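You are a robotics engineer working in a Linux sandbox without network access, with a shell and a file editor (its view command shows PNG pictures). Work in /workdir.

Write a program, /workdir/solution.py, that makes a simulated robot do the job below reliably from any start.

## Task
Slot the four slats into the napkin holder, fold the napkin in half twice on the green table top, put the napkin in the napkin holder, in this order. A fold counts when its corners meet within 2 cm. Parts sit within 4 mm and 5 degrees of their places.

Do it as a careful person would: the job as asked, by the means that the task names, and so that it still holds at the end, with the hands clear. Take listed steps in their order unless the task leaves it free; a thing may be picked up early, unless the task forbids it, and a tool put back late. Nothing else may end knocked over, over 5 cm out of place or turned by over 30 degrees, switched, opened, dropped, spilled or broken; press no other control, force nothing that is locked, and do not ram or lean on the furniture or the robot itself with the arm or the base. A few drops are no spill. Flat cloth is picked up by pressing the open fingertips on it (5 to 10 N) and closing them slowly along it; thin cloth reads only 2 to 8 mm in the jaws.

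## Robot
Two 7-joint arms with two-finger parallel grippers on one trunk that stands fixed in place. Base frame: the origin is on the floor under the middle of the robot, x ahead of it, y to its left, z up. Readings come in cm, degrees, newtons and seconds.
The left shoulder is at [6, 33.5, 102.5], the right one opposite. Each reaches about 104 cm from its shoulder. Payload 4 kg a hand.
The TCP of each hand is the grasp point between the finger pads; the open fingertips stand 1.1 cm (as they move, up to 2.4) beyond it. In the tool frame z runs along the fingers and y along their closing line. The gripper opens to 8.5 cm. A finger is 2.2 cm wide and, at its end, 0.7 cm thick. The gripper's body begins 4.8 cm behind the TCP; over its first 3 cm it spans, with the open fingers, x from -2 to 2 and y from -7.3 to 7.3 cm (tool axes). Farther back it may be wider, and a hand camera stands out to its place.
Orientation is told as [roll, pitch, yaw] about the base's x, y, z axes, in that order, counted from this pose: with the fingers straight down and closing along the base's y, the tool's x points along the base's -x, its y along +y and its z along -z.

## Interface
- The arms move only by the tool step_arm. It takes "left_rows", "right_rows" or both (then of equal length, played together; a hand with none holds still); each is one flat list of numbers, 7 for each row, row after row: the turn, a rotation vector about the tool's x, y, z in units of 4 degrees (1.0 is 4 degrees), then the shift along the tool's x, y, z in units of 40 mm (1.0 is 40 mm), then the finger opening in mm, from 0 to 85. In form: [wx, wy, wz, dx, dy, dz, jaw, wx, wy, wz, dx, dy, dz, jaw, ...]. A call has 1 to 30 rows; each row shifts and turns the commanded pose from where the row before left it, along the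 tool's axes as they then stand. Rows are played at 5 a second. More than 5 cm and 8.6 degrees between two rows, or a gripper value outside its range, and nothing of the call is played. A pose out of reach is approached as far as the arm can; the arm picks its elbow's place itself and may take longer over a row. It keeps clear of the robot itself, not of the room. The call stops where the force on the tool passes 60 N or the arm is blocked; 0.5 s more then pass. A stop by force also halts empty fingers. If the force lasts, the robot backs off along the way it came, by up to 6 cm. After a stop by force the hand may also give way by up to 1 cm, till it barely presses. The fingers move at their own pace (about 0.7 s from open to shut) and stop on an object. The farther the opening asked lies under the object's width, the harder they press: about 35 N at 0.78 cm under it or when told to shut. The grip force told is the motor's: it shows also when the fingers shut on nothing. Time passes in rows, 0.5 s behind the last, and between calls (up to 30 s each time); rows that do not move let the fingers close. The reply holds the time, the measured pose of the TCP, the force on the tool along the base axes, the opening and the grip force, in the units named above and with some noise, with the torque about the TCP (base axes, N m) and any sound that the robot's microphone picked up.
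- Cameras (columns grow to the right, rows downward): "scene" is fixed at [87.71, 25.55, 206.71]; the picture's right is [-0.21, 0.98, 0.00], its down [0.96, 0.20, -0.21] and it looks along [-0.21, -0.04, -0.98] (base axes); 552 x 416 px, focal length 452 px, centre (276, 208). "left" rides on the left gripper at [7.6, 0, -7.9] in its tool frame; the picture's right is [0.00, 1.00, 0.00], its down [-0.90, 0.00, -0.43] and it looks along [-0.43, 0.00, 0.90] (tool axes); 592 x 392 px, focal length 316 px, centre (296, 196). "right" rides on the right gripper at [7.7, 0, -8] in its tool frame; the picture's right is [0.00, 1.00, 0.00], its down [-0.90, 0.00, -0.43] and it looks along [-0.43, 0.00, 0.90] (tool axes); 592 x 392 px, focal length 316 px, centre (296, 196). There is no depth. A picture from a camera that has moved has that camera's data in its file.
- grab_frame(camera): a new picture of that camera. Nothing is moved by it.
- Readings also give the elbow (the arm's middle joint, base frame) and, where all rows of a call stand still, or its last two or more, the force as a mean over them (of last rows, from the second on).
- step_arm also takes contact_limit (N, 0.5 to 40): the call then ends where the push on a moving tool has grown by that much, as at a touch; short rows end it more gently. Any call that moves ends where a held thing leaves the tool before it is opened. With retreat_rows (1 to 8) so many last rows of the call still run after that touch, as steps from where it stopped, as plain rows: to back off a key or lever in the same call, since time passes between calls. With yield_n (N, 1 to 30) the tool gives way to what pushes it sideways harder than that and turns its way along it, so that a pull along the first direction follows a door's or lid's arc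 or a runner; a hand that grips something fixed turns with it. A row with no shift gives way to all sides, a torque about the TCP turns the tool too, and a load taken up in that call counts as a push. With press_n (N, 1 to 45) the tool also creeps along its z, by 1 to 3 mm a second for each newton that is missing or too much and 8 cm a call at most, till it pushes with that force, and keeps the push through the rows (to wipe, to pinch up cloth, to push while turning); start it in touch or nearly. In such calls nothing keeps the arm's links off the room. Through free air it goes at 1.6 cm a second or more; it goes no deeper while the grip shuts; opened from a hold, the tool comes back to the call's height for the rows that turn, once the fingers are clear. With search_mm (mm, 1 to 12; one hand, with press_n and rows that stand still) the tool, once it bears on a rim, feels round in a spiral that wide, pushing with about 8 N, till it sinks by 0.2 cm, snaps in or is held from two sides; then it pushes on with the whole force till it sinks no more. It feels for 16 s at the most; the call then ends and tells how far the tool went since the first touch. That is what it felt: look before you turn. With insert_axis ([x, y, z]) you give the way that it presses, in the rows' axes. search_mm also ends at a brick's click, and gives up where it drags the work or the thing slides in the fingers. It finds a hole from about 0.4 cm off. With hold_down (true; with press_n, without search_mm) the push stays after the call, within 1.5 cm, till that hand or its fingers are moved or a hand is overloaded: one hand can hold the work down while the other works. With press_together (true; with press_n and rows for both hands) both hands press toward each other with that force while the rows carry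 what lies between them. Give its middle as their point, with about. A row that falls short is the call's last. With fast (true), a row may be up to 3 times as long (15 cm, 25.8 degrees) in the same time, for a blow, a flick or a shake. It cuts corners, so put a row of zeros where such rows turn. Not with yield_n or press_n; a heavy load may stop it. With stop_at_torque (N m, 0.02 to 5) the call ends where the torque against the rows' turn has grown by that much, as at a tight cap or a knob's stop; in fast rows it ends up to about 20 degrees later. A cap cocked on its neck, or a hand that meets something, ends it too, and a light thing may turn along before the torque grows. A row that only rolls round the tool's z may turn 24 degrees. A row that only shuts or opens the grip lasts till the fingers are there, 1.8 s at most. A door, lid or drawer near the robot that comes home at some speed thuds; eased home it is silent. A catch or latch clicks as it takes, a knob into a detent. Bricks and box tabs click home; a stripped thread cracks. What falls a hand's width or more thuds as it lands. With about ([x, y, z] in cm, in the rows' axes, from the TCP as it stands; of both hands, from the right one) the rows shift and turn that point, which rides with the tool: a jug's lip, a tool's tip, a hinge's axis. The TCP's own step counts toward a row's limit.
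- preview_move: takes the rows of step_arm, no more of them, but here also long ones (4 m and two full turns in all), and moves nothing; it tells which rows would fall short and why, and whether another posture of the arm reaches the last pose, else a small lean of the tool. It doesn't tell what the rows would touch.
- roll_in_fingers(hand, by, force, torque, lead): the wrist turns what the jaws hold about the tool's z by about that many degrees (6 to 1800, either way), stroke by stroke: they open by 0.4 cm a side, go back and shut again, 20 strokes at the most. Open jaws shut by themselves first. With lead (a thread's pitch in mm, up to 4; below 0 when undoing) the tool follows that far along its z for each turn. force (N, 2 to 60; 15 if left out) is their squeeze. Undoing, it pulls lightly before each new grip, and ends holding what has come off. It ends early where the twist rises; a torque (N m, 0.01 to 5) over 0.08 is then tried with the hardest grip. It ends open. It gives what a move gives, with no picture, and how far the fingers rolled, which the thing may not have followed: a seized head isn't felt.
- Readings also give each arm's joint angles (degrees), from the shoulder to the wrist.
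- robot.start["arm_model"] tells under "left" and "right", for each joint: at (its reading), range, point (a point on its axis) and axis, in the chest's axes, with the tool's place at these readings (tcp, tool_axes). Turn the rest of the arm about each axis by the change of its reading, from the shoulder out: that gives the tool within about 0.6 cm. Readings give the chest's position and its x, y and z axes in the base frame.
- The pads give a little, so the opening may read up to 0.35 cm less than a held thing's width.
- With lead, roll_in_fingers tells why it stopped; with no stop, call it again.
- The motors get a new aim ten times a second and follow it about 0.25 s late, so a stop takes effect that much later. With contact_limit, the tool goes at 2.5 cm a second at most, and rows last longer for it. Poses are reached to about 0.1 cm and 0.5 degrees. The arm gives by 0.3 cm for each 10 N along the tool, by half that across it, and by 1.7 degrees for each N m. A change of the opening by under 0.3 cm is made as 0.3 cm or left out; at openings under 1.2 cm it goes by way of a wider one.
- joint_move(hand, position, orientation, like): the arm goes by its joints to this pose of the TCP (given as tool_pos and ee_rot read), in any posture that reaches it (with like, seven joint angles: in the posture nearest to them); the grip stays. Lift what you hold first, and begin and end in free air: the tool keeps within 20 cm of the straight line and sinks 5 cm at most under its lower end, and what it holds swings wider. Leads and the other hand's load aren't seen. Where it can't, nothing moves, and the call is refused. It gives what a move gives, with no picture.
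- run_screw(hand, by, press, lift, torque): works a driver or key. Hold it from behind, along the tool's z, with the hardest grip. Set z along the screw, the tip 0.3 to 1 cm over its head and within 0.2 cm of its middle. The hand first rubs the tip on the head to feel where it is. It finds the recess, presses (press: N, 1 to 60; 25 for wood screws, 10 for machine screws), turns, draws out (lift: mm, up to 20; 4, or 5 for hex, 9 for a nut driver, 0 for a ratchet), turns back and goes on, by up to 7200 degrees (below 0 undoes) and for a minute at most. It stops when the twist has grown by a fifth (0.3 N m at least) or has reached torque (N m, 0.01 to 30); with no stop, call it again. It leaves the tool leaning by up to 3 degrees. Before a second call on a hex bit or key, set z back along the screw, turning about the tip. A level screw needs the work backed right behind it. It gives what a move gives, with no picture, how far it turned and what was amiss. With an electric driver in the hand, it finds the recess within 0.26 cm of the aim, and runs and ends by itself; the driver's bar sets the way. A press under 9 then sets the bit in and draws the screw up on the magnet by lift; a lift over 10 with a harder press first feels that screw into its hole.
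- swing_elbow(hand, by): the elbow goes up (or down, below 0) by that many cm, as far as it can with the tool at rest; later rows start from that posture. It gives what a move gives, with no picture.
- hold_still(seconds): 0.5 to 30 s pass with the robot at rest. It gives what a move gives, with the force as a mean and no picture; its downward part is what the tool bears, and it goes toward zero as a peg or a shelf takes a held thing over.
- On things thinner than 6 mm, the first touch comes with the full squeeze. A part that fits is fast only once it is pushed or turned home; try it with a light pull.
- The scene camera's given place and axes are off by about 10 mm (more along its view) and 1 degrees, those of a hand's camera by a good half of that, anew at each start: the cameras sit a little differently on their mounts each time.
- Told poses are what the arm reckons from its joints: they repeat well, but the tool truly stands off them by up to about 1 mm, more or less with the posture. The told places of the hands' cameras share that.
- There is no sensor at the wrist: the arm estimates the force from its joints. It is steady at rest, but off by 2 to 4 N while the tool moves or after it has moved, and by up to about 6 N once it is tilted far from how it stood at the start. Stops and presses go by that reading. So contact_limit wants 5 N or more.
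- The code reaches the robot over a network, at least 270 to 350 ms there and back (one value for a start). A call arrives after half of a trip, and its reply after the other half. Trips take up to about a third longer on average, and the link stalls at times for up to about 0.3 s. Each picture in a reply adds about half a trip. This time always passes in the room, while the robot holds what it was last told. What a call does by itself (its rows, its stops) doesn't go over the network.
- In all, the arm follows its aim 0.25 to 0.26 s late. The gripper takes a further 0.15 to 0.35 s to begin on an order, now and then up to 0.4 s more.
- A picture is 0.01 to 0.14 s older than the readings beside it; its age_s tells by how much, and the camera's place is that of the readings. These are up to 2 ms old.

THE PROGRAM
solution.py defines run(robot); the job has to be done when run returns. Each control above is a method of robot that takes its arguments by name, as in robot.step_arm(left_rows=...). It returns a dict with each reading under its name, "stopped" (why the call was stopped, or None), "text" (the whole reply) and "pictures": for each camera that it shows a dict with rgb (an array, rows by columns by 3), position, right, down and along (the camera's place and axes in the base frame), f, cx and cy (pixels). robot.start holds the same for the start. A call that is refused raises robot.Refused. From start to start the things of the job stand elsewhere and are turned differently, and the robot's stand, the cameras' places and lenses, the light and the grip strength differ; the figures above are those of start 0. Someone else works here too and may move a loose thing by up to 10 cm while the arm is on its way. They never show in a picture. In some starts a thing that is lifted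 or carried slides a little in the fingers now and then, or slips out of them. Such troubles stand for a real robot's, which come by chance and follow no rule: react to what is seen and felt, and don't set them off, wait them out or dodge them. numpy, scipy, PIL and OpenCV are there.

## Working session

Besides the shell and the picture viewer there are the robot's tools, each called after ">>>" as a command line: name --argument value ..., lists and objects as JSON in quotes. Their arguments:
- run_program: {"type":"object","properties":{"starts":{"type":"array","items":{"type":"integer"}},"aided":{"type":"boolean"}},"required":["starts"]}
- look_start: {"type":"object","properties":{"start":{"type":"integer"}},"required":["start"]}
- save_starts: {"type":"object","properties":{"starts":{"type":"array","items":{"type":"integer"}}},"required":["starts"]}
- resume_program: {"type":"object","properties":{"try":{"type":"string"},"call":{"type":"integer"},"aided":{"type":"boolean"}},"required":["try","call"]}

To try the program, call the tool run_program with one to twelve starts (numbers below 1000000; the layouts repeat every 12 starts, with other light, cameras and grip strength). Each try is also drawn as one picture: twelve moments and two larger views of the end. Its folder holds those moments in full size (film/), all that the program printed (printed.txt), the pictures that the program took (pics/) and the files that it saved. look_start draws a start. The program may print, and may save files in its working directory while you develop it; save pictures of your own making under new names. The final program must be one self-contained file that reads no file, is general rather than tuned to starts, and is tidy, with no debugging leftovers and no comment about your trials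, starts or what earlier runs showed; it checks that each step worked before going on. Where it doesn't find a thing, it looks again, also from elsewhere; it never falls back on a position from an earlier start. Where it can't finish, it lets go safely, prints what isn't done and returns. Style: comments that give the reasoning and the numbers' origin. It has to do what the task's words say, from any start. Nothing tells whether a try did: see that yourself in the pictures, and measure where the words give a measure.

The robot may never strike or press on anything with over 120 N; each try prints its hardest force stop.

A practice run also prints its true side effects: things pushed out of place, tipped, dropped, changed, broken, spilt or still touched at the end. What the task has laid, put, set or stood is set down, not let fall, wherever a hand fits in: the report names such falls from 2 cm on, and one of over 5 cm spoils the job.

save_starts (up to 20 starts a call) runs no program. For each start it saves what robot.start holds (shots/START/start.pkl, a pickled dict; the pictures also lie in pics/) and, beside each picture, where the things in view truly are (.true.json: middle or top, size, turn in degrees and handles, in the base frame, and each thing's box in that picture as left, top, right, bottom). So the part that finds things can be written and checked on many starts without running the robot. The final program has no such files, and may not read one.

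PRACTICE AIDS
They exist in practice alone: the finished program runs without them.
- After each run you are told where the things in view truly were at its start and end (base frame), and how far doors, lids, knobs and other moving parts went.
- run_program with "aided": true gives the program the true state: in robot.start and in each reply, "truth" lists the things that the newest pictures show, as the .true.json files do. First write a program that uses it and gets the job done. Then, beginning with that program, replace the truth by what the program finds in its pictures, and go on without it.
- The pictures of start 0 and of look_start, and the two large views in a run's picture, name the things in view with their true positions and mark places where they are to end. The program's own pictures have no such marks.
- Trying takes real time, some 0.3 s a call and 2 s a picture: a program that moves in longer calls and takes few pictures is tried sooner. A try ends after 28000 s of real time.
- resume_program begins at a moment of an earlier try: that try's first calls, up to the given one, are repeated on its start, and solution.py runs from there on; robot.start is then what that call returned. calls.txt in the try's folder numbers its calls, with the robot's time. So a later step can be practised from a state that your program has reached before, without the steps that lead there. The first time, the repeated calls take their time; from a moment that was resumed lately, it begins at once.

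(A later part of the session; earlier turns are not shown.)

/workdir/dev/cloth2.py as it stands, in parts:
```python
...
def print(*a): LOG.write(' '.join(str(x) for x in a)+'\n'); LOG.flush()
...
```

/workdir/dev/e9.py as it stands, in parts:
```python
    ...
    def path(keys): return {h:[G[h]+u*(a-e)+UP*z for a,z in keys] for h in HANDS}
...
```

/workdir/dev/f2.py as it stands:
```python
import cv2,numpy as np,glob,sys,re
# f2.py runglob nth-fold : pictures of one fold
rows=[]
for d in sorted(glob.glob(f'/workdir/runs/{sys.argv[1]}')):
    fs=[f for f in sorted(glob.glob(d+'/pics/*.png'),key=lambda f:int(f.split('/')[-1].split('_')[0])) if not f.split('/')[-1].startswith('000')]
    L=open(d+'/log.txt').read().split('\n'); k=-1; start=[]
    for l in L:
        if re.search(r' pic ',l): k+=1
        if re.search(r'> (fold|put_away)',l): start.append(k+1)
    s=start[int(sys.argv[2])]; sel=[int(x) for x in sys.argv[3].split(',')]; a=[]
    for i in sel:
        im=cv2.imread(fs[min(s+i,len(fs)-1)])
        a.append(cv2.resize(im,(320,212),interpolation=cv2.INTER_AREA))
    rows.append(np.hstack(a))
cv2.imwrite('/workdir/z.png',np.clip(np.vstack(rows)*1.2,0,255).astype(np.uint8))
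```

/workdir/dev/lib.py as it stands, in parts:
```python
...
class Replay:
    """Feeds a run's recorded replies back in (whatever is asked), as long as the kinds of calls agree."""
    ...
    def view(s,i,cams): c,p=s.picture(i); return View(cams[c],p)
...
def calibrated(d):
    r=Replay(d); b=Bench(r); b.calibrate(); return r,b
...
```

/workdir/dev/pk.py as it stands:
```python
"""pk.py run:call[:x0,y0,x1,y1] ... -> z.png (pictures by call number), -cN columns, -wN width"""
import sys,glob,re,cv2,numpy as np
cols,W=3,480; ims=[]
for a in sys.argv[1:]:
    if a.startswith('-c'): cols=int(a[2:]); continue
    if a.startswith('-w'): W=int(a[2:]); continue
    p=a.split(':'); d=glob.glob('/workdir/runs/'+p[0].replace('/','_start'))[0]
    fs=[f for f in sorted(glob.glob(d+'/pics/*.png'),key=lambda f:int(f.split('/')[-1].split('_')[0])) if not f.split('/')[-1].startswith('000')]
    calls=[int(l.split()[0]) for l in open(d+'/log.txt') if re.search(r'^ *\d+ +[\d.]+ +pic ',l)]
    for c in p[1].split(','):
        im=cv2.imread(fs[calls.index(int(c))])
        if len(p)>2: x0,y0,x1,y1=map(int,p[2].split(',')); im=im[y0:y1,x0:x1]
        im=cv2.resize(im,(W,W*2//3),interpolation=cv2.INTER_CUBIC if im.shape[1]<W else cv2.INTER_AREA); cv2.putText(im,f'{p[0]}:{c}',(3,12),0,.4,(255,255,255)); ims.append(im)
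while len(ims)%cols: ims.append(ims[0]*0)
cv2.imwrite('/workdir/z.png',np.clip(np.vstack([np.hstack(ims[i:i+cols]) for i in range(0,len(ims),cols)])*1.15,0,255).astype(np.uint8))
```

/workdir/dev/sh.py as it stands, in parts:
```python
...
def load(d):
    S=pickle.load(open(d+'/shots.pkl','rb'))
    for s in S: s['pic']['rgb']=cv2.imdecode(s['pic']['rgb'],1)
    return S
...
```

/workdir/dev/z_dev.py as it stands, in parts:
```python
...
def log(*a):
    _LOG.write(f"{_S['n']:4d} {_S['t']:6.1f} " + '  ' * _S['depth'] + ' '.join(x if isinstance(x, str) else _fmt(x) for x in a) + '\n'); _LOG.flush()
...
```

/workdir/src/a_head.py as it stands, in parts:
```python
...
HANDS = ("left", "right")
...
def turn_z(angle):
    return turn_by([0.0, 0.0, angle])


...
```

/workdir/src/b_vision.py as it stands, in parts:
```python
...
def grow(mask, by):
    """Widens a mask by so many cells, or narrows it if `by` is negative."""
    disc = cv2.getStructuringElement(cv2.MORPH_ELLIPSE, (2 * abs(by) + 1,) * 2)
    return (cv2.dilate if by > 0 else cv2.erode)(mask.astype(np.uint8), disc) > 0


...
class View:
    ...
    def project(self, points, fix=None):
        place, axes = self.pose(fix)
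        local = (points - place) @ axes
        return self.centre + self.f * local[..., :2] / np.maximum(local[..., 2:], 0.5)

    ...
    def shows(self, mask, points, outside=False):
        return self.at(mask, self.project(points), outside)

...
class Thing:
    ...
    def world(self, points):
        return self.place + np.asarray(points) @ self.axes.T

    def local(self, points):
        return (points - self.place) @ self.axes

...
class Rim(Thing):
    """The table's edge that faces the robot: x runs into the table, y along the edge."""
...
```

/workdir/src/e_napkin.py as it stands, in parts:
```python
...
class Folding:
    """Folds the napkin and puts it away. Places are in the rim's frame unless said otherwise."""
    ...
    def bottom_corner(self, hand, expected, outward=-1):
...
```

>>> run_program --starts '[12,13,14,16,19,21]' --aided true

```text
start 12: the program ran to its end; ended at 324 s after 148 calls; force stops 0; side effects: none; picture: runs/028_start12/film.png
truly, at the start (base frame, cm): napkin holder middle [66.6, -10.3, 76.1], turned -163.0 degrees; side slat middle [60.1, 56.7, 76.6], turned -126.0 degrees; side slat middle [62.8, 54.7, 76.6], turned -126.0 degrees; side slat middle [65.6, 52.7, 76.6], turned -126.0 degrees; side slat middle [68.3, 50.7, 76.6], turned -126.0 degrees; napkin middle [67.0, 25.1, 74.0], its own corners [[51.0, 42.4, 74.1], [50.0, 10.1, 74.1], [82.2, 8.5, 74.1], [83.2, 40.8, 74.1]], 100% lying open; green table top top [79.8, 25.0, 74.0], turned -90.0 degrees; napkin holder top [66.6, -10.3, 75.0], turned -163.0 degrees; slotted block middle [64.2, 53.7, 74.9], turned -126.0 degrees
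truly, at the end (base frame, cm): napkin holder middle [66.6, -10.3, 76.1], turned -163.0 degrees; side slat middle [60.1, 56.7, 76.6], turned -126.0 degrees; side slat middle [62.8, 54.7, 76.6], turned -126.0 degrees; side slat middle [65.6, 52.7, 76.6], turned -126.0 degrees; side slat middle [68.3, 50.7, 76.6], turned -126.0 degrees; napkin middle [66.3, -9.7, 75.5], its own corners [[62.8, -20.3, 75.1], [60.7, -19.4, 75.1], [60.9, -19.7, 75.1], [68.1, -5.7, 75.1]], 27% lying open; green table top top [79.8, 25.0, 74.0], turned -90.0 degrees; napkin holder top [66.6, -10.3, 75.0], turned -163.0 degrees; blue cased muffin middle [48.3, -61.5, 77.1], turned -129.0 degrees; red cased muffin middle [48.3, -69.5, 77.1], turned 106.0 degrees; green cased muffin middle [56.3, -61.5, 77.1], turned 12.0 degrees; blue cased muffin middle [56.3, -69.5, 77.1], turned -113.0 degrees; green cased muffin middle [64.3, -61.5, 77.1], turned -160.0 degrees; slotted block middle [64.2, 53.7, 74.9], turned -126.0 degrees; muffin board middle [60.3, -69.5, 74.4], turned -90.0 degrees; red cased muffin middle [64.3, -69.5, 77.1], turned 90.0 degrees

start 13: the program ran to its end; ended at 220 s after 100 calls; force stops 0; side effects: nh napkin is still touched; picture: runs/028_start13/film.png
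truly, at the start (base frame, cm): napkin holder middle [68.3, -7.4, 76.1], turned 18.0 degrees; side slat middle [57.0, 60.3, 76.6], turned -104.0 degrees; side slat middle [60.3, 59.5, 76.6], turned -104.0 degrees; side slat middle [63.6, 58.7, 76.6], turned -104.0 degrees; side slat middle [66.9, 57.9, 76.6], turned -104.0 degrees; napkin middle [74.6, 28.8, 74.0], its own corners [[58.4, 45.9, 74.1], [57.7, 13.6, 74.1], [90.0, 12.3, 74.1], [90.6, 44.6, 74.1]], 100% lying open; green table top top [79.8, 30.0, 74.0], turned -90.0 degrees; napkin holder top [68.3, -7.4, 75.0], turned 18.0 degrees; slotted block middle [62.0, 59.1, 74.9], turned -104.0 degrees
truly, at the end (base frame, cm): napkin holder middle [68.3, -7.4, 76.1], turned 18.0 degrees; side slat middle [57.0, 60.3, 76.6], turned -104.0 degrees; side slat middle [60.3, 59.5, 76.6], turned -104.0 degrees; side slat middle [63.6, 58.7, 76.6], turned -104.0 degrees; side slat middle [66.9, 57.9, 76.6], turned -104.0 degrees; napkin middle [58.0, 23.5, 75.9], its own corners [[66.5, 32.6, 74.1], [59.9, 29.9, 83.1], [59.9, 30.6, 83.2], [66.7, 32.0, 74.1]], 28% lying open; green table top top [79.8, 30.0, 74.0], turned -90.0 degrees; napkin holder top [68.3, -7.4, 75.0], turned 18.0 degrees; slotted block middle [62.0, 59.1, 74.9], turned -104.0 degrees
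Not finished: a pose lies out of reach

start 14: the program ran to its end; ended at 335 s after 150 calls; force stops 0; side effects: none; picture: runs/028_start14/film.png
truly, at the start (base frame, cm): napkin holder middle [67.8, -7.5, 76.1], turned 89.0 degrees; side slat middle [63.6, 58.1, 76.6], turned -122.0 degrees; side slat middle [66.5, 56.3, 76.6], turned -122.0 degrees; side slat middle [69.4, 54.5, 76.6], turned -122.0 degrees; side slat middle [72.3, 52.7, 76.6], turned -122.0 degrees; napkin middle [76.3, 25.7, 74.0], its own corners [[60.7, 43.4, 74.1], [58.9, 11.1, 74.1], [91.1, 8.7, 74.1], [92.9, 41.0, 74.1]], 100% lying open; green table top top [79.8, 25.0, 74.0], turned -90.0 degrees; napkin holder top [67.8, -7.5, 75.0], turned 89.0 degrees; slotted block middle [68.0, 55.4, 74.9], turned -122.0 degrees
truly, at the end (base frame, cm): napkin holder middle [67.8, -7.5, 76.1], turned 89.0 degrees; side slat middle [63.6, 58.1, 76.6], turned -122.0 degrees; side slat middle [66.5, 56.3, 76.6], turned -122.0 degrees; side slat middle [69.4, 54.5, 76.6], turned -122.0 degrees; side slat middle [72.3, 52.7, 76.6], turned -122.0 degrees; napkin middle [67.5, -7.2, 75.5], its own corners [[61.0, -15.6, 75.2], [59.5, -14.7, 75.1], [59.7, -14.6, 75.2], [61.0, -14.9, 75.1]], 27% lying open; green table top top [79.8, 25.0, 74.0], turned -90.0 degrees; napkin holder top [67.8, -7.5, 75.0], turned 89.0 degrees; blue cased muffin middle [48.3, -61.5, 77.1], turned -129.0 degrees; red cased muffin middle [48.3, -69.5, 77.1], turned 106.0 degrees; green cased muffin middle [56.3, -61.5, 77.1], turned 12.0 degrees; blue cased muffin middle [56.3, -69.5, 77.1], turned -113.0 degrees; green cased muffin middle [64.3, -61.5, 77.1], turned -160.0 degrees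; muffin board middle [60.3, -69.5, 74.4], turned -90.0 degrees; red cased muffin middle [64.3, -69.5, 77.1], turned 90.0 degrees; slotted block middle [68.0, 55.4, 74.9], turned -122.0 degrees

start 16: the program ran to its end; ended at 328 s after 148 calls; force stops 0; side effects: none; picture: runs/028_start16/film.png
truly, at the start (base frame, cm): napkin holder middle [71.3, -13.0, 76.1], turned -146.0 degrees; side slat middle [58.3, 53.5, 76.6], turned -100.0 degrees; side slat middle [61.7, 52.9, 76.6], turned -100.0 degrees; side slat middle [65.0, 52.3, 76.6], turned -100.0 degrees; side slat middle [68.4, 51.7, 76.6], turned -100.0 degrees; napkin middle [74.4, 24.7, 74.0], its own corners [[56.8, 40.4, 74.1], [58.9, 8.2, 74.1], [91.1, 9.6, 74.1], [89.1, 41.8, 74.1]], 100% lying open; green table top top [79.8, 25.0, 74.0], turned -90.0 degrees; napkin holder top [71.3, -13.0, 75.0], turned -146.0 degrees; slotted block middle [63.3, 52.6, 74.9], turned -100.0 degrees
truly, at the end (base frame, cm): napkin holder middle [71.3, -13.0, 76.1], turned -146.0 degrees; side slat middle [58.3, 53.5, 76.6], turned -100.0 degrees; side slat middle [61.7, 52.9, 76.6], turned -100.0 degrees; side slat middle [65.0, 52.3, 76.6], turned -100.0 degrees; side slat middle [68.4, 51.7, 76.6], turned -100.0 degrees; napkin middle [71.7, -13.8, 75.5], its own corners [[69.7, -24.4, 75.1], [69.3, -24.3, 75.1], [69.4, -24.3, 75.2], [69.2, -23.6, 75.1]], 27% lying open; green table top top [79.8, 25.0, 74.0], turned -90.0 degrees; napkin holder top [71.3, -13.0, 75.0], turned -146.0 degrees; blue cased muffin middle [48.3, -61.5, 77.1], turned -129.0 degrees; red cased muffin middle [48.3, -69.5, 77.1], turned 106.0 degrees; green cased muffin middle [56.3, -61.5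, 77.1], turned 12.0 degrees; blue cased muffin middle [56.3, -69.5, 77.1], turned -113.0 degrees; green cased muffin middle [64.3, -61.5, 77.1], turned -160.0 degrees; slotted block middle [63.3, 52.6, 74.9], turned -100.0 degrees; muffin board middle [60.3, -69.5, 74.4], turned -90.0 degrees; red cased muffin middle [64.3, -69.5, 77.1], turned 90.0 degrees

start 19: the program ran to its end; ended at 326 s after 148 calls; force stops 0; side effects: none; picture: runs/028_start19/film.png
truly, at the start (base frame, cm): napkin holder middle [74.7, -11.8, 76.1], turned 75.0 degrees; side slat middle [63.4, 54.6, 76.6], turned -97.0 degrees; side slat middle [66.8, 54.1, 76.6], turned -97.0 degrees; side slat middle [70.2, 53.7, 76.6], turned -97.0 degrees; side slat middle [73.5, 53.3, 76.6], turned -97.0 degrees; napkin middle [67.2, 26.1, 74.0], its own corners [[51.0, 43.3, 74.1], [50.3, 11.0, 74.1], [82.6, 9.7, 74.1], [83.2, 42.0, 74.1]], 100% lying open; green table top top [79.8, 25.0, 74.0], turned -90.0 degrees; napkin holder top [74.7, -11.8, 75.0], turned 75.0 degrees; slotted block middle [68.5, 53.9, 74.9], turned -97.0 degrees
truly, at the end (base frame, cm): napkin holder middle [74.7, -11.8, 76.1], turned 75.0 degrees; side slat middle [63.4, 54.6, 76.6], turned -97.0 degrees; side slat middle [66.8, 54.1, 76.6], turned -97.0 degrees; side slat middle [70.2, 53.7, 76.6], turned -97.0 degrees; side slat middle [73.5, 53.3, 76.6], turned -97.0 degrees; napkin middle [74.2, -12.4, 75.3], its own corners [[64.6, -17.9, 75.1], [64.5, -17.3, 75.4], [65.0, -17.3, 75.5], [64.7, -17.2, 75.1]], 27% lying open; green table top top [79.8, 25.0, 74.0], turned -90.0 degrees; napkin holder top [74.7, -11.8, 75.0], turned 75.0 degrees; blue cased muffin middle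 [48.3, -61.5, 77.1], turned -129.0 degrees; green cased muffin middle [56.3, -61.5, 77.1], turned 12.0 degrees; green cased muffin middle [64.3, -61.5, 77.1], turned -160.0 degrees; muffin board middle [60.3, -69.5, 74.4], turned -90.0 degrees; slotted block middle [68.5, 53.9, 74.9], turned -97.0 degrees; blue cased muffin middle [72.3, -61.5, 77.1], turned -176.0 degrees; green cased muffin middle [72.3, -69.5, 77.1], turned -35.0 degrees

start 21: the program ran to its end; ended at 337 s after 148 calls; force stops 0; side effects: none; picture: runs/028_start21/film.png
truly, at the start (base frame, cm): napkin holder middle [72.5, -11.8, 76.1], turned -162.0 degrees; side slat middle [57.9, 57.2, 76.6], turned -74.0 degrees; side slat middle [61.1, 58.1, 76.6], turned -74.0 degrees; side slat middle [64.4, 59.1, 76.6], turned -74.0 degrees; side slat middle [67.7, 60.0, 76.6], turned -74.0 degrees; napkin middle [70.3, 24.9, 74.0], its own corners [[53.8, 41.9, 74.1], [53.6, 9.5, 74.1], [85.9, 8.6, 74.1], [86.2, 41.0, 74.1]], 100% lying open; green table top top [79.8, 25.0, 74.0], turned -90.0 degrees; napkin holder top [72.5, -11.8, 75.0], turned -162.0 degrees; slotted block middle [62.8, 58.6, 74.9], turned -74.0 degrees
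truly, at the end (base frame, cm): napkin holder middle [72.5, -11.8, 76.1], turned -162.0 degrees; side slat middle [57.9, 57.2, 76.6], turned -74.0 degrees; side slat middle [61.1, 58.1, 76.6], turned -74.0 degrees; side slat middle [64.4, 59.1, 76.6], turned -74.0 degrees; side slat middle [67.7, 60.0, 76.6], turned -74.0 degrees; napkin middle [72.7, -12.5, 75.4], its own corners [[67.6, -22.2, 75.1], [66.9, -21.9, 75.2], [67.1, -21.6, 75.3], [68.1, -21.7, 75.1]], 27% lying open; green table top top [79.8, 25.0, 74.0], turned -90.0 degrees; napkin holder top [72.5, -11.8, 75.0], turned -162.0 degrees; blue cased muffin middle [48.3, -61.5, 77.1], turned -129.0 degrees; slotted block middle [62.8, 58.6, 74.9], turned -74.0 degrees; muffin board middle [60.3, -69.5, 74.4], turned -90.0 degrees
```

```bash
cd /workdir; python dev/cs.py '028*' | grep -v "seen-exp" | cut -c1-170; python dev/cs.py '028*' | grep "seen-exp" | awk '$1>90' | cut -c1-90
```

```text
== 028_start12
  31 71.6 variant 0 None
   69 fold [-0.3,0.1] [0.4,0.3] top 75.7 s[17.1,33.2] t-1.1 f0.93
   78 slide [0.1,0.3] [0.4,-0.4] top 75.7 s[32.9,17.0] t-0.5 f0.92
   87 slide [0.1,0.3] [0.3,-0.4] top 75.8 s[33.1,17.0] t0.9 f0.92
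   109 fold_over max 2.7 [[-2.3,1.5,0.1],[0.0,0.0,0.0],[-0.3,0.2,0.0],[-2.4,1.0,0.0]] top 76.9 s[17.3,16.9] t-0.7 f0.90
   119 slide max 2.8 [[2.3,-1.6,0.1],[0.0,0.0,0.0],[0.3,-0.3,0.0],[2.4,-1.2,0.0]] top 76.9 s[17.4,17.0] t-3.1 f0.92
   128 slide max 2.7 [[2.2,-1.5,0.5],[0.0,0.0,0.0],[0.2,-0.3,0.2],[2.4,-1.0,0.4]] top 76.9 s[17.1,17.0] t1.0 f0.93
   147 put_away [2.1,-0.9] [1.9,-0.6] [-0.2,0.3] top 78.0 
== 028_start13
  30 73.0 variant 1 None
   68 fold [-0.6,-0.1] [0.7,0.1] top 75.8 s[17.1,33.2] t-0.4 f0.92
   77 slide [-0.1,0.7] [0.1,-0.7] top 75.8 s[32.8,17.0] t-0.9 f0.92
   86 slide [-0.2,0.6] [0.1,-0.7] top 75.9 s[33.2,16.9] t2.1 f0.92
  100 219.3 !! Mishap a pose lies out of reach [run:1378, fold_over:1321, go:613, follow:175]
== 028_start14
  30 73.0 variant 2 None
   71 fold [-0.7,-0.1] [0.1,0.4] top 75.9 s[17.0,33.1] t-0.1 f0.92
   80 slide [0.0,0.6] [0.3,-0.1] top 75.9 s[32.8,16.8] t-0.8 f0.92
   89 slide [-0.1,0.6] [0.2,-0.1] top 75.9 s[33.1,16.9] t1.8 f0.91
   111 fold_over max 2.1 [[-1.9,0.8,0.1],[0.0,0.0,0.0],[-0.4,-0.4,0.1],[-2.1,0.0,0.0]] top 77.3 s[17.1,17.1] t-2.4 f0.91
   121 slide max 2.1 [[1.8,-0.8,0.1],[0.0,0.0,0.0],[0.3,0.4,0.1],[2.1,-0.1,0.0]] top 77.3 s[17.4,16.8] t-4.2 f0.92
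   130 slide max 2.0 [[1.8,-0.7,0.4],[0.0,0.0,0.0],[0.2,0.4,0.2],[2.0,0.0,0.3]] top 77.3 s[17.2,16.8] t0.2 f0.93
   149 put_away max 1.8 [[1.5,-0.9,0.1],[0.0,0.0,0.0],[0.2,0.1,0.1],[1.5,-0.2,0.0]] top 78.7 
== 028_start16
  31 71.6 variant 4 None
   69 fold [-0.3,0.2] [-0.3,0.7] top 75.8 s[16.9,33.2] t-0.9 f0.92
   78 slide [0.2,0.3] [0.8,0.3] top 75.7 s[32.9,16.7] t-1.5 f0.92
   87 slide [0.2,0.4] [0.7,0.3] top 75.8 s[33.1,16.7] t0.9 f0.92
   109 fold_over max 1.1 [[0.0,0.0,0.0],[0.8,-0.2,0.4],[0.7,-0.3,0.5],[-0.1,-0.6,0.0]] top 77.7 s[17.3,17.0] t0.2 f0.88
   119 slide max 1.1 [[0.0,0.0,0.0],[-0.9,0.3,0.2],[-0.8,0.4,0.3],[0.1,0.7,0.0]] top 77.7 s[16.8,17.2] t-0.3 f0.91
   128 slide max 1.2 [[0.0,0.0,0.0],[-0.9,0.2,0.3],[-0.8,0.3,0.4],[0.2,0.6,0.0]] top 77.6 s[17.2,17.0] t-2.2 f0.90
   147 put_away max 0.9 [[0.0,0.0,0.0],[-0.4,0.1,0.0],[-0.3,0.1,0.1],[-0.5,0.8,0.0]] top 78.9 
== 028_start19
  31 70.5 variant 7 None
   69 fold [-0.1,-0.1] [-0.3,0.6] top 75.8 s[16.9,33.2] t-0.4 f0.92
   78 slide [0.0,0.1] [0.6,0.2] top 75.8 s[32.9,16.8] t-0.8 f0.92
   87 slide [-0.1,0.1] [0.5,0.3] top 75.8 s[33.3,16.8] t0.5 f0.91
   109 fold_over max 1.6 [[0.1,0.3,0.1],[0.6,0.0,1.5],[0.4,-0.2,1.5],[0.0,0.0,0.0]] top 76.5 s[17.0,17.3] t0.7 f0.89
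   119 slide max 1.6 [[-0.1,-0.2,0.1],[-0.6,0.1,1.5],[-0.4,0.3,1.5],[0.0,0.0,0.0]] top 76.6 s[17.2,17.0] t-4.2 f0.92
   128 slide max 1.6 [[0.0,0.0,0.0],[-0.6,0.2,1.4],[-0.4,0.4,1.4],[0.1,0.3,0.0]] top 76.5 s[17.4,16.9] t-1.5 f0.91
   147 put_away max 0.8 [[0.0,0.0,0.0],[-0.1,0.6,0.3],[0.4,0.6,0.4],[0.1,0.7,0.0]] top 77.3 
== 028_start21
  31 73.6 variant 9 None
   69 fold [0.4,0.5] [-0.3,0.7] top 75.7 s[17.0,33.3] t0.0 f0.92
   78 slide [0.5,-0.4] [0.7,0.3] top 75.7 s[32.9,16.7] t-1.2 f0.92
   87 slide [0.6,-0.4] [0.7,0.4] top 75.7 s[33.1,16.8] t1.1 f0.92
   109 fold_over max 1.9 [[0.0,0.0,0.0],[0.7,0.1,1.2],[0.4,-0.1,1.3],[-0.8,0.2,0.0]] top 76.8 s[17.2,17.2] t1.1 f0.89
   119 slide max 2.0 [[0.0,0.0,0.0],[-0.8,0.1,1.1],[-0.5,0.2,1.1],[0.8,-0.1,0.0]] top 76.9 s[17.1,17.1] t-2.2 f0.92
   128 slide max 1.9 [[0.0,0.0,0.0],[-0.8,0.1,1.2],[-0.5,0.2,1.2],[0.7,0.0,0.0]] top 76.9 s[17.0,17.1] t-0.4 f0.92
   147 put_away max 1.2 [[0.0,0.0,0.0],[-0.7,0.3,0.1],[-0.5,0.6,0.2],[0.5,0.5,0.0]] top 77.6 
    99 left seen-exp [ 0.1 -0.3] true-seen [[-0.1, 0.0], [-0.2, -0.5]]
    101 right seen-exp [ 0.2 -0.7] true-seen []
    98 left seen-exp [0.2 1.8] true-seen [[0.0, -0.0], [0.2, -0.6]]
    100 right seen-exp [1.4 1.3] true-seen []
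    101 left seen-exp [0.  0.8] true-seen [[-0.1, 0.0], [-0.2, -0.8]]
    103 right seen-exp [0.5 0.2] true-seen []
    99 left seen-exp [0.6 0.8] true-seen [[0.1, -0.1], [-0.1, -0.5]]
    101 right seen-exp [1.3 0.8] true-seen []
    99 left seen-exp [0.5 0.3] true-seen [[0.0, -0.1], [0.0, -0.2]]
    101 right seen-exp [1.1 0.6] true-seen []
    99 left seen-exp [0.9 0.6] true-seen [[0.1, -0.2], [-0.6, 0.2]]
    101 right seen-exp [1.3 0.7] true-seen []
```

```bash
cd /workdir; for s in 12 14 16; do grep -A40 "> put_away" runs/028_start$s/log.txt | grep -E " pic | mv " | sed -E 's/ +/ /g; s/F\[[^]]*\] //g' | cut -c1-170 | sed -n '4,12p'; done; python dev/f2.py '028_start1[246]' 2 1,2,3,4,6
```

```text
 132 283.3 pic left N[[49.8,17.8,74.2],[47.7,19.3,73.8],[47.9,19.0,73.9],[50.0,18.3,74.1]] top76.9
 133 283.3 pic right N[[49.8,17.8,74.2],[47.7,19.3,73.8],[47.9,19.0,73.9],[50.0,18.3,74.1]] top76.9
 134 288.1 mv 15 l[48.89,31.42,77.09][84,32,-21] w0.28 j[-23,-25,-32] r[49.02,20.62,77.21][92,33,7] w0.25 j[39,26,-5]
 135 295.2 mv 30 l[68.51,4.44,97.97][100,19,-16] w0.28 j[-8,50,-117] r[70.89,-6.13,97.78][104,13,10] w0.25 j[13,68,76]
 136 297.0 mv 5 l[72.72,-3.39,97.98][105,15,-16] w0.28 j[-9,68,-129] r[75.68,-13.81,97.74][107,8,10] w0.25 j[12,86,90]
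 138 298.8 pic left N[[76.2,-16.2,95.5],[75.9,-14.7,98.1],[75.9,-14.8,98.6],[72.1,-2.4,84.7]] top98.6
 139 298.8 pic right N[[76.2,-16.2,95.5],[75.9,-14.7,98.1],[75.9,-14.8,98.6],[72.1,-2.4,84.7]] top98.6
 140 305.2 mv 23 l[59.82,-7.37,78.81][105,15,-17] w0.28 j[-10,26,-131] r[62.97,-17.8,78.57][108,7,10] w0.25 j[15,38,85]
 141 305.2 pic left N[[63.3,-20.2,76.2],[63.1,-18.7,78.9],[63.2,-18.8,79.3],[67.9,-5.7,75.1]] top79.3
 134 294.0 pic left N[[49.4,18.3,74.2],[47.5,19.0,73.8],[47.8,19.4,74.0],[49.6,19.0,74.1]] top77.3
 135 294.0 pic right N[[49.4,18.3,74.2],[47.5,19.0,73.8],[47.8,19.4,74.0],[49.6,19.0,74.1]] top77.3
 136 299.0 mv 15 l[48.78,31.52,77.02][84,32,-21] w0.29 j[-24,-26,-30] r[48.85,20.78,76.88][92,33,7] w0.29 j[41,26,-6]
 137 306.0 mv 30 l[70.07,6.16,97.75][86,15,-20] w0.29 j[-10,55,-99] r[69.94,-4.72,97.83][90,16,7] w0.29 j[15,64,59]
 138 308.2 mv 6 l[75.51,-2.73,97.75][87,12,-22] w0.29 j[-10,73,-107] r[75.43,-13.75,97.87][89,10,7] w0.29 j[12,82,71]
 140 310.0 pic left N[[75.7,-16.0,96.0],[75.3,-15.1,98.0],[75.4,-15.0,98.0],[75.7,-15.2,95.9]] top98.3
 141 310.0 pic right N[[75.7,-16.0,96.0],[75.3,-15.1,98.0],[75.4,-15.0,98.0],[75.7,-15.2,95.9]] top98.3
 142 316.6 mv 23 l[62.1,-2.66,78.61][87,9,-20] w0.29 j[-10,32,-104] r[61.87,-13.56,78.44][89,10,7] w0.29 j[15,34,60]
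 143 316.6 pic left N[[62.2,-15.8,76.6],[61.8,-14.9,78.6],[61.9,-14.9,78.6],[62.2,-15.0,76.4]] top79.2
 132 286.2 pic left N[[48.3,16.9,73.9],[47.4,17.1,74.2],[47.5,17.2,74.3],[48.5,17.5,73.9]] top77.6
 133 286.2 pic right N[[48.3,16.9,73.9],[47.4,17.1,74.2],[47.5,17.2,74.3],[48.5,17.5,73.9]] top77.6
 134 291.0 mv 15 l[48.8,29.81,76.93][84,32,-21] w0.28 j[-21,-29,-35] r[48.9,18.96,77.23][92,34,8] w0.31 j[41,22,-8]
 135 297.9 mv 30 l[70.43,2.95,97.0][114,22,-12] w0.28 j[-10,50,-132] r[75.33,-6.78,96.6][118,9,13] w0.31 j[16,81,95]
 136 300.5 mv 5 l[74.97,-4.62,97.04][122,19,-12] w0.28 j[-13,69,-147] r[80.68,-13.71,96.53][126,15,15] w0.31 j[16,76,110]
 138 302.4 pic left N[[82.0,-15.4,96.0],[81.6,-15.1,96.8],[81.6,-15.1,96.9],[81.7,-14.8,95.7]] top97.4
 139 302.4 pic right N[[82.1,-15.4,96.0],[81.6,-15.1,96.8],[81.6,-15.0,96.9],[81.7,-14.7,95.7]] top97.4
 140 308.8 mv 23 l[64.06,-12.21,78.62][123,19,-11] w0.28 j[-12,35,-155] r[70.63,-21.09,78.88][125,5,11] w0.31 j[17,54,109]
 141 308.8 pic left N[[71.9,-22.8,78.3],[71.5,-22.5,79.1],[71.5,-22.4,79.2],[71.5,-22.2,78.0]] top79.2
```

View /workdir/z.png

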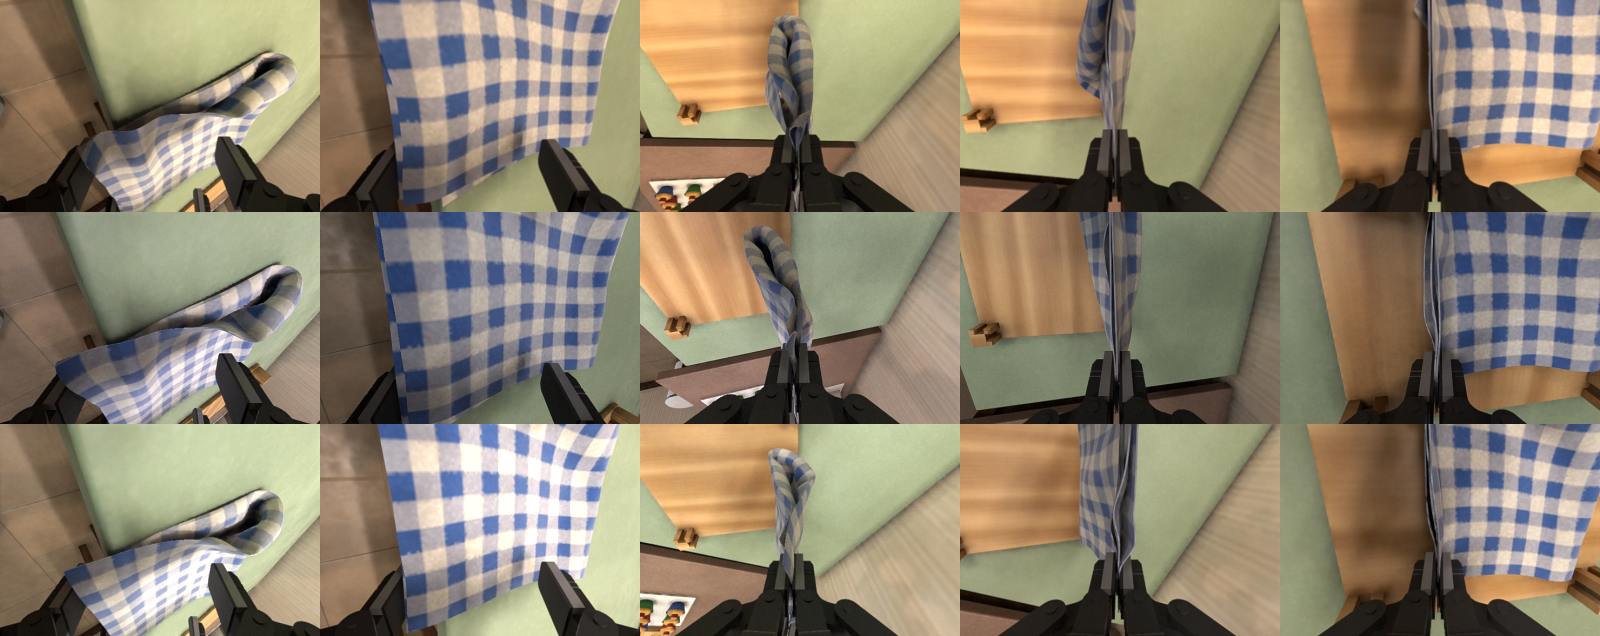

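```bash
cd /workdir; cat > dev/fo.py <<'E'
"""fold_over trace: fo.py runglob"""
import sys,glob,re,json,numpy as np
f=lambda a:'('+','.join('%.1f'%x for x in a)+')'
for d in sorted(glob.glob(f'/workdir/runs/{sys.argv[1]}')):
    on=False; out=[]; last=None
    for l in open(d+'/log.txt'):
        if '> fold_over' in l: on=True
        if not on: continue
        m=re.search(r'N(\[\[.*?\]\]) top',l)
        if m and 'pic left' in l:
            N=np.array(json.loads(m[1])); out.append(f"B{f(N[[0,3],:2].mean(0))} T{f(N[[1,2]].mean(0))}")
        m=re.search(r' mv .* w([\d.]+) .* w([\d.]+) ',l)
        if m and float(m[1])<1.5 and last is None: last=1; out.append(f"w{m[1]},{m[2]}")
        if '< survey' in l: break
    print(d[-2:],' | '.join(out))
E
python dev/fo.py '02[78]*'; python dev/pk.py -c4 -w400 028/12:99,103,104,109 028/14:101,105,106,111 028/19:99,103,104,109
```

```text
12 B(80.5,28.1) T(48.4,28.6,73.9) | w0.2,0.2 | B(67.5,28.8) T(49.5,28.4,89.8) | B(67.5,28.8) T(60.7,28.4,83.0) | B(68.0,28.7) T(65.0,28.9,77.1) | B(68.1,28.4) T(67.7,28.4,75.4)
13 B(80.0,31.2) T(47.9,30.5,73.8) | w0.2,0.2 | B(65.5,32.0) T(47.6,30.5,94.7) | B(65.3,32.0) T(47.8,30.4,90.2) | B(65.3,32.0) T(58.9,30.4,83.1) | B(65.7,31.9) T(63.3,32.0,77.2) | B(65.7,31.8) T(66.3,31.9,74.2)
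19 B(80.1,28.6) T(48.1,28.5,73.8) | w0.2,0.2 | B(66.8,29.3) T(49.5,28.3,90.2) | B(66.8,29.3) T(60.5,28.2,83.1) | B(67.1,29.2) T(64.7,29.0,77.2) | B(66.8,29.2) T(66.5,28.8,75.5)
21 B(80.4,28.3) T(48.3,28.4,73.9) | w0.24,0.24 | B(65.3,28.5) T(47.7,28.1,94.9) | B(65.3,28.4) T(47.8,28.1,89.8) | B(65.3,28.4) T(59.0,28.1,82.8) | B(65.9,28.4) T(63.5,28.5,77.0) | B(65.9,28.4) T(65.3,28.2,75.3)
12 B(80.3,28.5) T(48.1,28.4,73.8) | w0.2,0.28 | B(66.3,28.0) T(48.9,27.9,90.3) | B(66.3,28.1) T(60.0,28.1,83.4) | B(65.8,28.1) T(64.6,27.6,77.3) | B(65.5,27.8) T(67.8,26.6,74.1)
13 B(80.1,31.6) T(48.0,30.5,73.8) | w0.2,0.2 | B(66.7,32.3) T(48.8,30.3,90.0) | B(66.6,32.3) T(59.9,30.2,83.2)
14 B(80.2,29.1) T(48.1,28.6,73.8) | w0.22,1.15 | B(66.2,28.9) T(48.9,28.2,90.2) | B(66.2,28.9) T(60.0,28.1,83.3) | B(66.0,29.0) T(64.8,28.8,77.2) | B(65.6,28.4) T(67.4,27.8,74.2)
16 B(80.3,28.6) T(48.2,28.6,73.9) | w0.25,0.19 | B(66.9,29.1) T(48.8,28.3,89.7) | B(66.9,29.1) T(60.0,28.4,83.2) | B(67.3,29.0) T(65.2,29.1,77.2) | B(67.2,29.1) T(68.0,29.1,74.5)
19 B(80.2,28.4) T(48.2,28.6,73.9) | w0.24,0.24 | B(66.9,28.9) T(49.0,28.4,90.0) | B(66.9,28.9) T(60.1,28.4,83.1) | B(67.2,28.8) T(65.2,28.6,77.2) | B(67.2,28.9) T(67.7,28.6,75.5)
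21 B(80.6,28.4) T(48.4,28.5,73.9) | w0.24,0.24 | B(66.9,28.9) T(48.8,28.3,89.8) | B(66.9,28.9) T(60.0,28.2,82.7) | B(67.2,28.9) T(65.8,28.9,77.0) | B(67.1,29.0) T(68.1,28.9,75.3)
```

View /workdir/z.png

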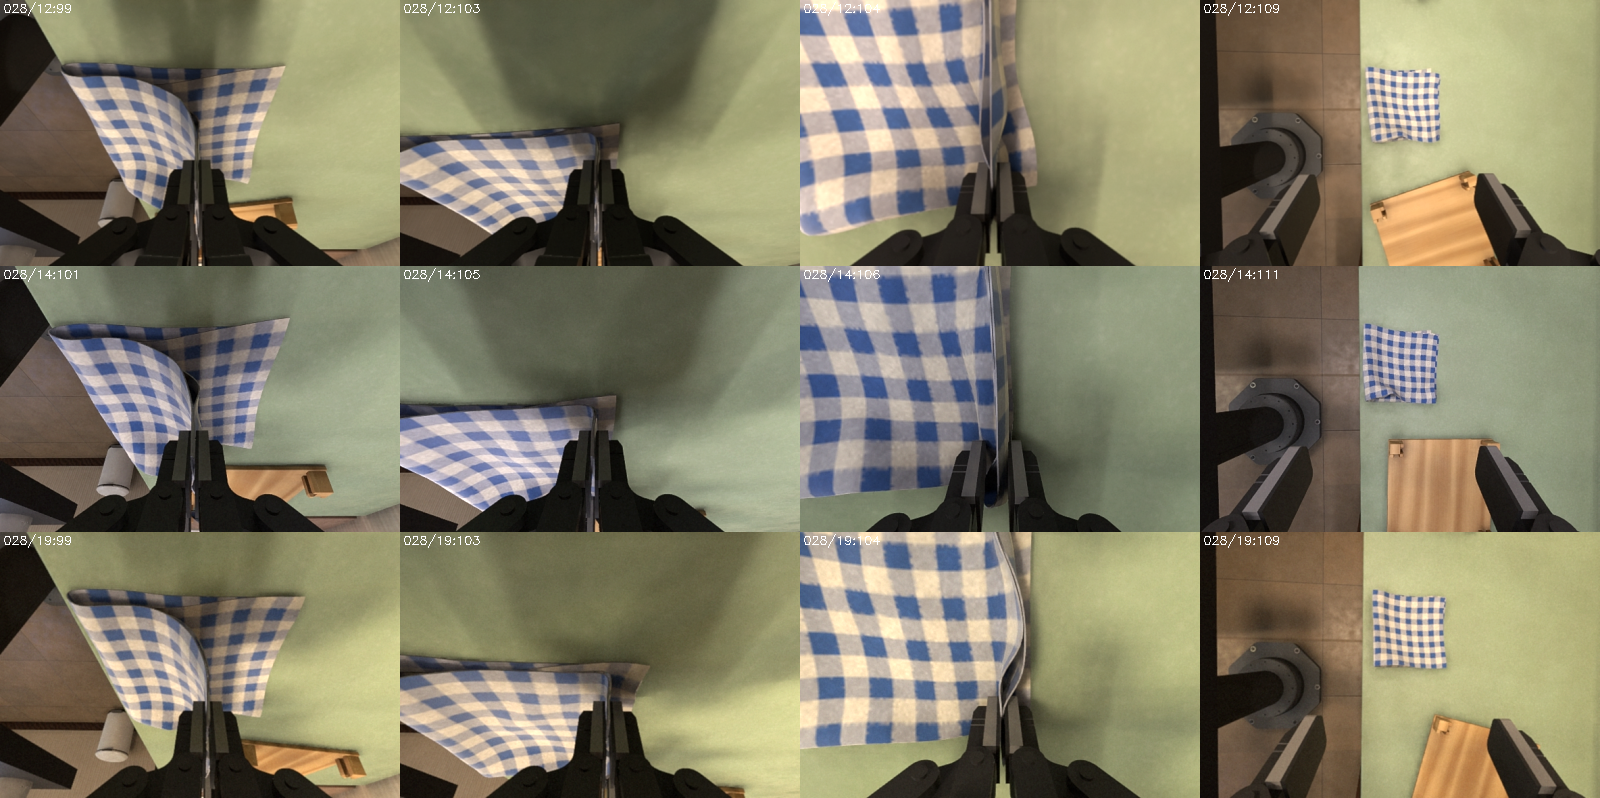

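```bash
cd /workdir; cat > /tmp/t.py <<'E'
import sys; sys.path.insert(0,'/workdir/dev')
from lib import *
import lib, os
lib.log=lambda *a:0
from multiprocessing import Pool
def one(d):
    r,b=calibrated(d); L=open(f'/workdir/runs/{d}/log.txt').read().split('\n')
    k=[i for i,l in enumerate(L) if ' corner right' in l][1]
    pics=[l for l in L[k:] if ' pic ' in l][:2]
    if len(pics)<2: return d
    f=Folding(b); m=re.search(r'lane \S+ (\[.*\]) (\S+)',[l for l in L if ' lane ' in l][0]); f.rim=Rim(json.loads(m[1]),turn_z(float(m[2])))
    out=d
    for l,h,kk in zip(pics,HANDS,([i for i,l in enumerate(L) if ' corner left' in l][1],k)):
        v=r.view(int(l.split()[0]),b.cameras); b.look=lambda h:v
        first=np.array(json.loads(re.findall(r'\[[^\]]*\]',L[kk])[1])); N=np.array(json.loads(re.search(r'N(\[\[.*?\]\])',l)[1]))
        N0=np.array(json.loads(re.search(r'N(\[\[.*?\]\])',L[kk-1])[1]))
        c=f.bottom_corner(h,f.rim.local(first)*[1,1,0],1)
        out+=f"  {h} moved seen {None if c is None else (f.rim.world(c)-first)[:2].round(1)}"+(f" true {(N-N0)[[0,3],:2].mean(0).round(1)}" if h=='left' else '')
    return out
with Pool(4) as p: print('\n'.join(p.map(one,[os.path.basename(d) for d in sorted(glob.glob('/workdir/runs/02[78]*'))])))
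E
python /tmp/t.py; nproc
```

```text
027_start12  left moved seen [-3.3 -1. ] true [ 0.5 -0.1]  right moved seen [-3.7  0.5]
027_start13  left moved seen [-2.1 -0.9] true [ 0.4 -0.2]  right moved seen [-3.7  1. ]
027_start19  left moved seen [-3.8 -1.6] true [ 0.3 -0. ]  right moved seen [-4.   0.5]
027_start21  left moved seen [-2.3 -0.8] true [0.5 0. ]  right moved seen [-3.9  0.7]
028_start12  left moved seen [-2.2 -0.9] true [-0.6  0.1]  right moved seen [-3.4  0.9]
028_start13
028_start14  left moved seen [-1.9 -1. ] true [-0.3  0.1]  right moved seen [-3.3  1. ]
028_start16  left moved seen [-2.1 -1. ] true [ 0.4 -0.1]  right moved seen [-3.5  0.5]
028_start19  left moved seen [-1.8 -1. ] true [ 0.3 -0.1]  right moved seen [-3.6  0.5]
028_start21  left moved seen [-2. -1.] true [0.2 0. ]  right moved seen [-3.3  1.1]
2
```

```bash
cd /workdir; cat > /tmp/t.py <<'E'
import sys; sys.path.insert(0,'/workdir/dev')
from lib import *
import lib, os
lib.log=lambda *a:0
from multiprocessing import Pool
def one(d):
    fn=f'/tmp/cal_{d}.pkl'
    r=Replay(d)
    if os.path.exists(fn): cams=pickle.load(open(fn,'rb'))
    else: r,b=calibrated(d); cams=b.cameras; pickle.dump(cams,open(fn,'wb'))
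    L=open(f'/workdir/runs/{d}/log.txt').read().split('\n')
    k=[i for i,l in enumerate(L) if ' corner left' in l][1]
    pics=[l for l in L[k+3:] if ' pic left' in l][:1]
    if not pics: return None
    l=pics[0]; v=r.view(int(l.split()[0]),cams); first=np.array(json.loads(re.findall(r'\[[^\]]*\]',L[k])[1])); N=np.array(json.loads(re.search(r'N(\[\[.*?\]\])',l)[1]))
    x,y=np.mgrid[-5:5:.05,-4:4:.05]; cells=first+np.dstack([x,y,0*x]); px=v.project(cells).astype(np.float32)
    im=cv2.remap(v.rgb,px,None,cv2.INTER_LINEAR).astype(np.uint8); m=v.shows(~v.green & ~v.wood & ~v.red & ~grow(v.dark & ~v.blue, 2),cells)
    im=np.clip(im*1.5,0,255).astype(np.uint8)
    for n in N[[0,3]]: cv2.circle(im,(int((n[1]-first[1]+4)*20),int((n[0]-first[0]+5)*20)),2,(255,0,0),-1)
    return np.vstack([im,np.dstack([m*255]*3).astype(np.uint8)])
with Pool(2) as p: ims=[i for i in p.map(one,[os.path.basename(d) for d in sorted(glob.glob('/workdir/runs/02[78]*'))]) if i is not None]
cv2.imwrite('/workdir/z.png',np.hstack(ims)[...,::-1])
E
python /tmp/t.py
```

```text
(no output)
```

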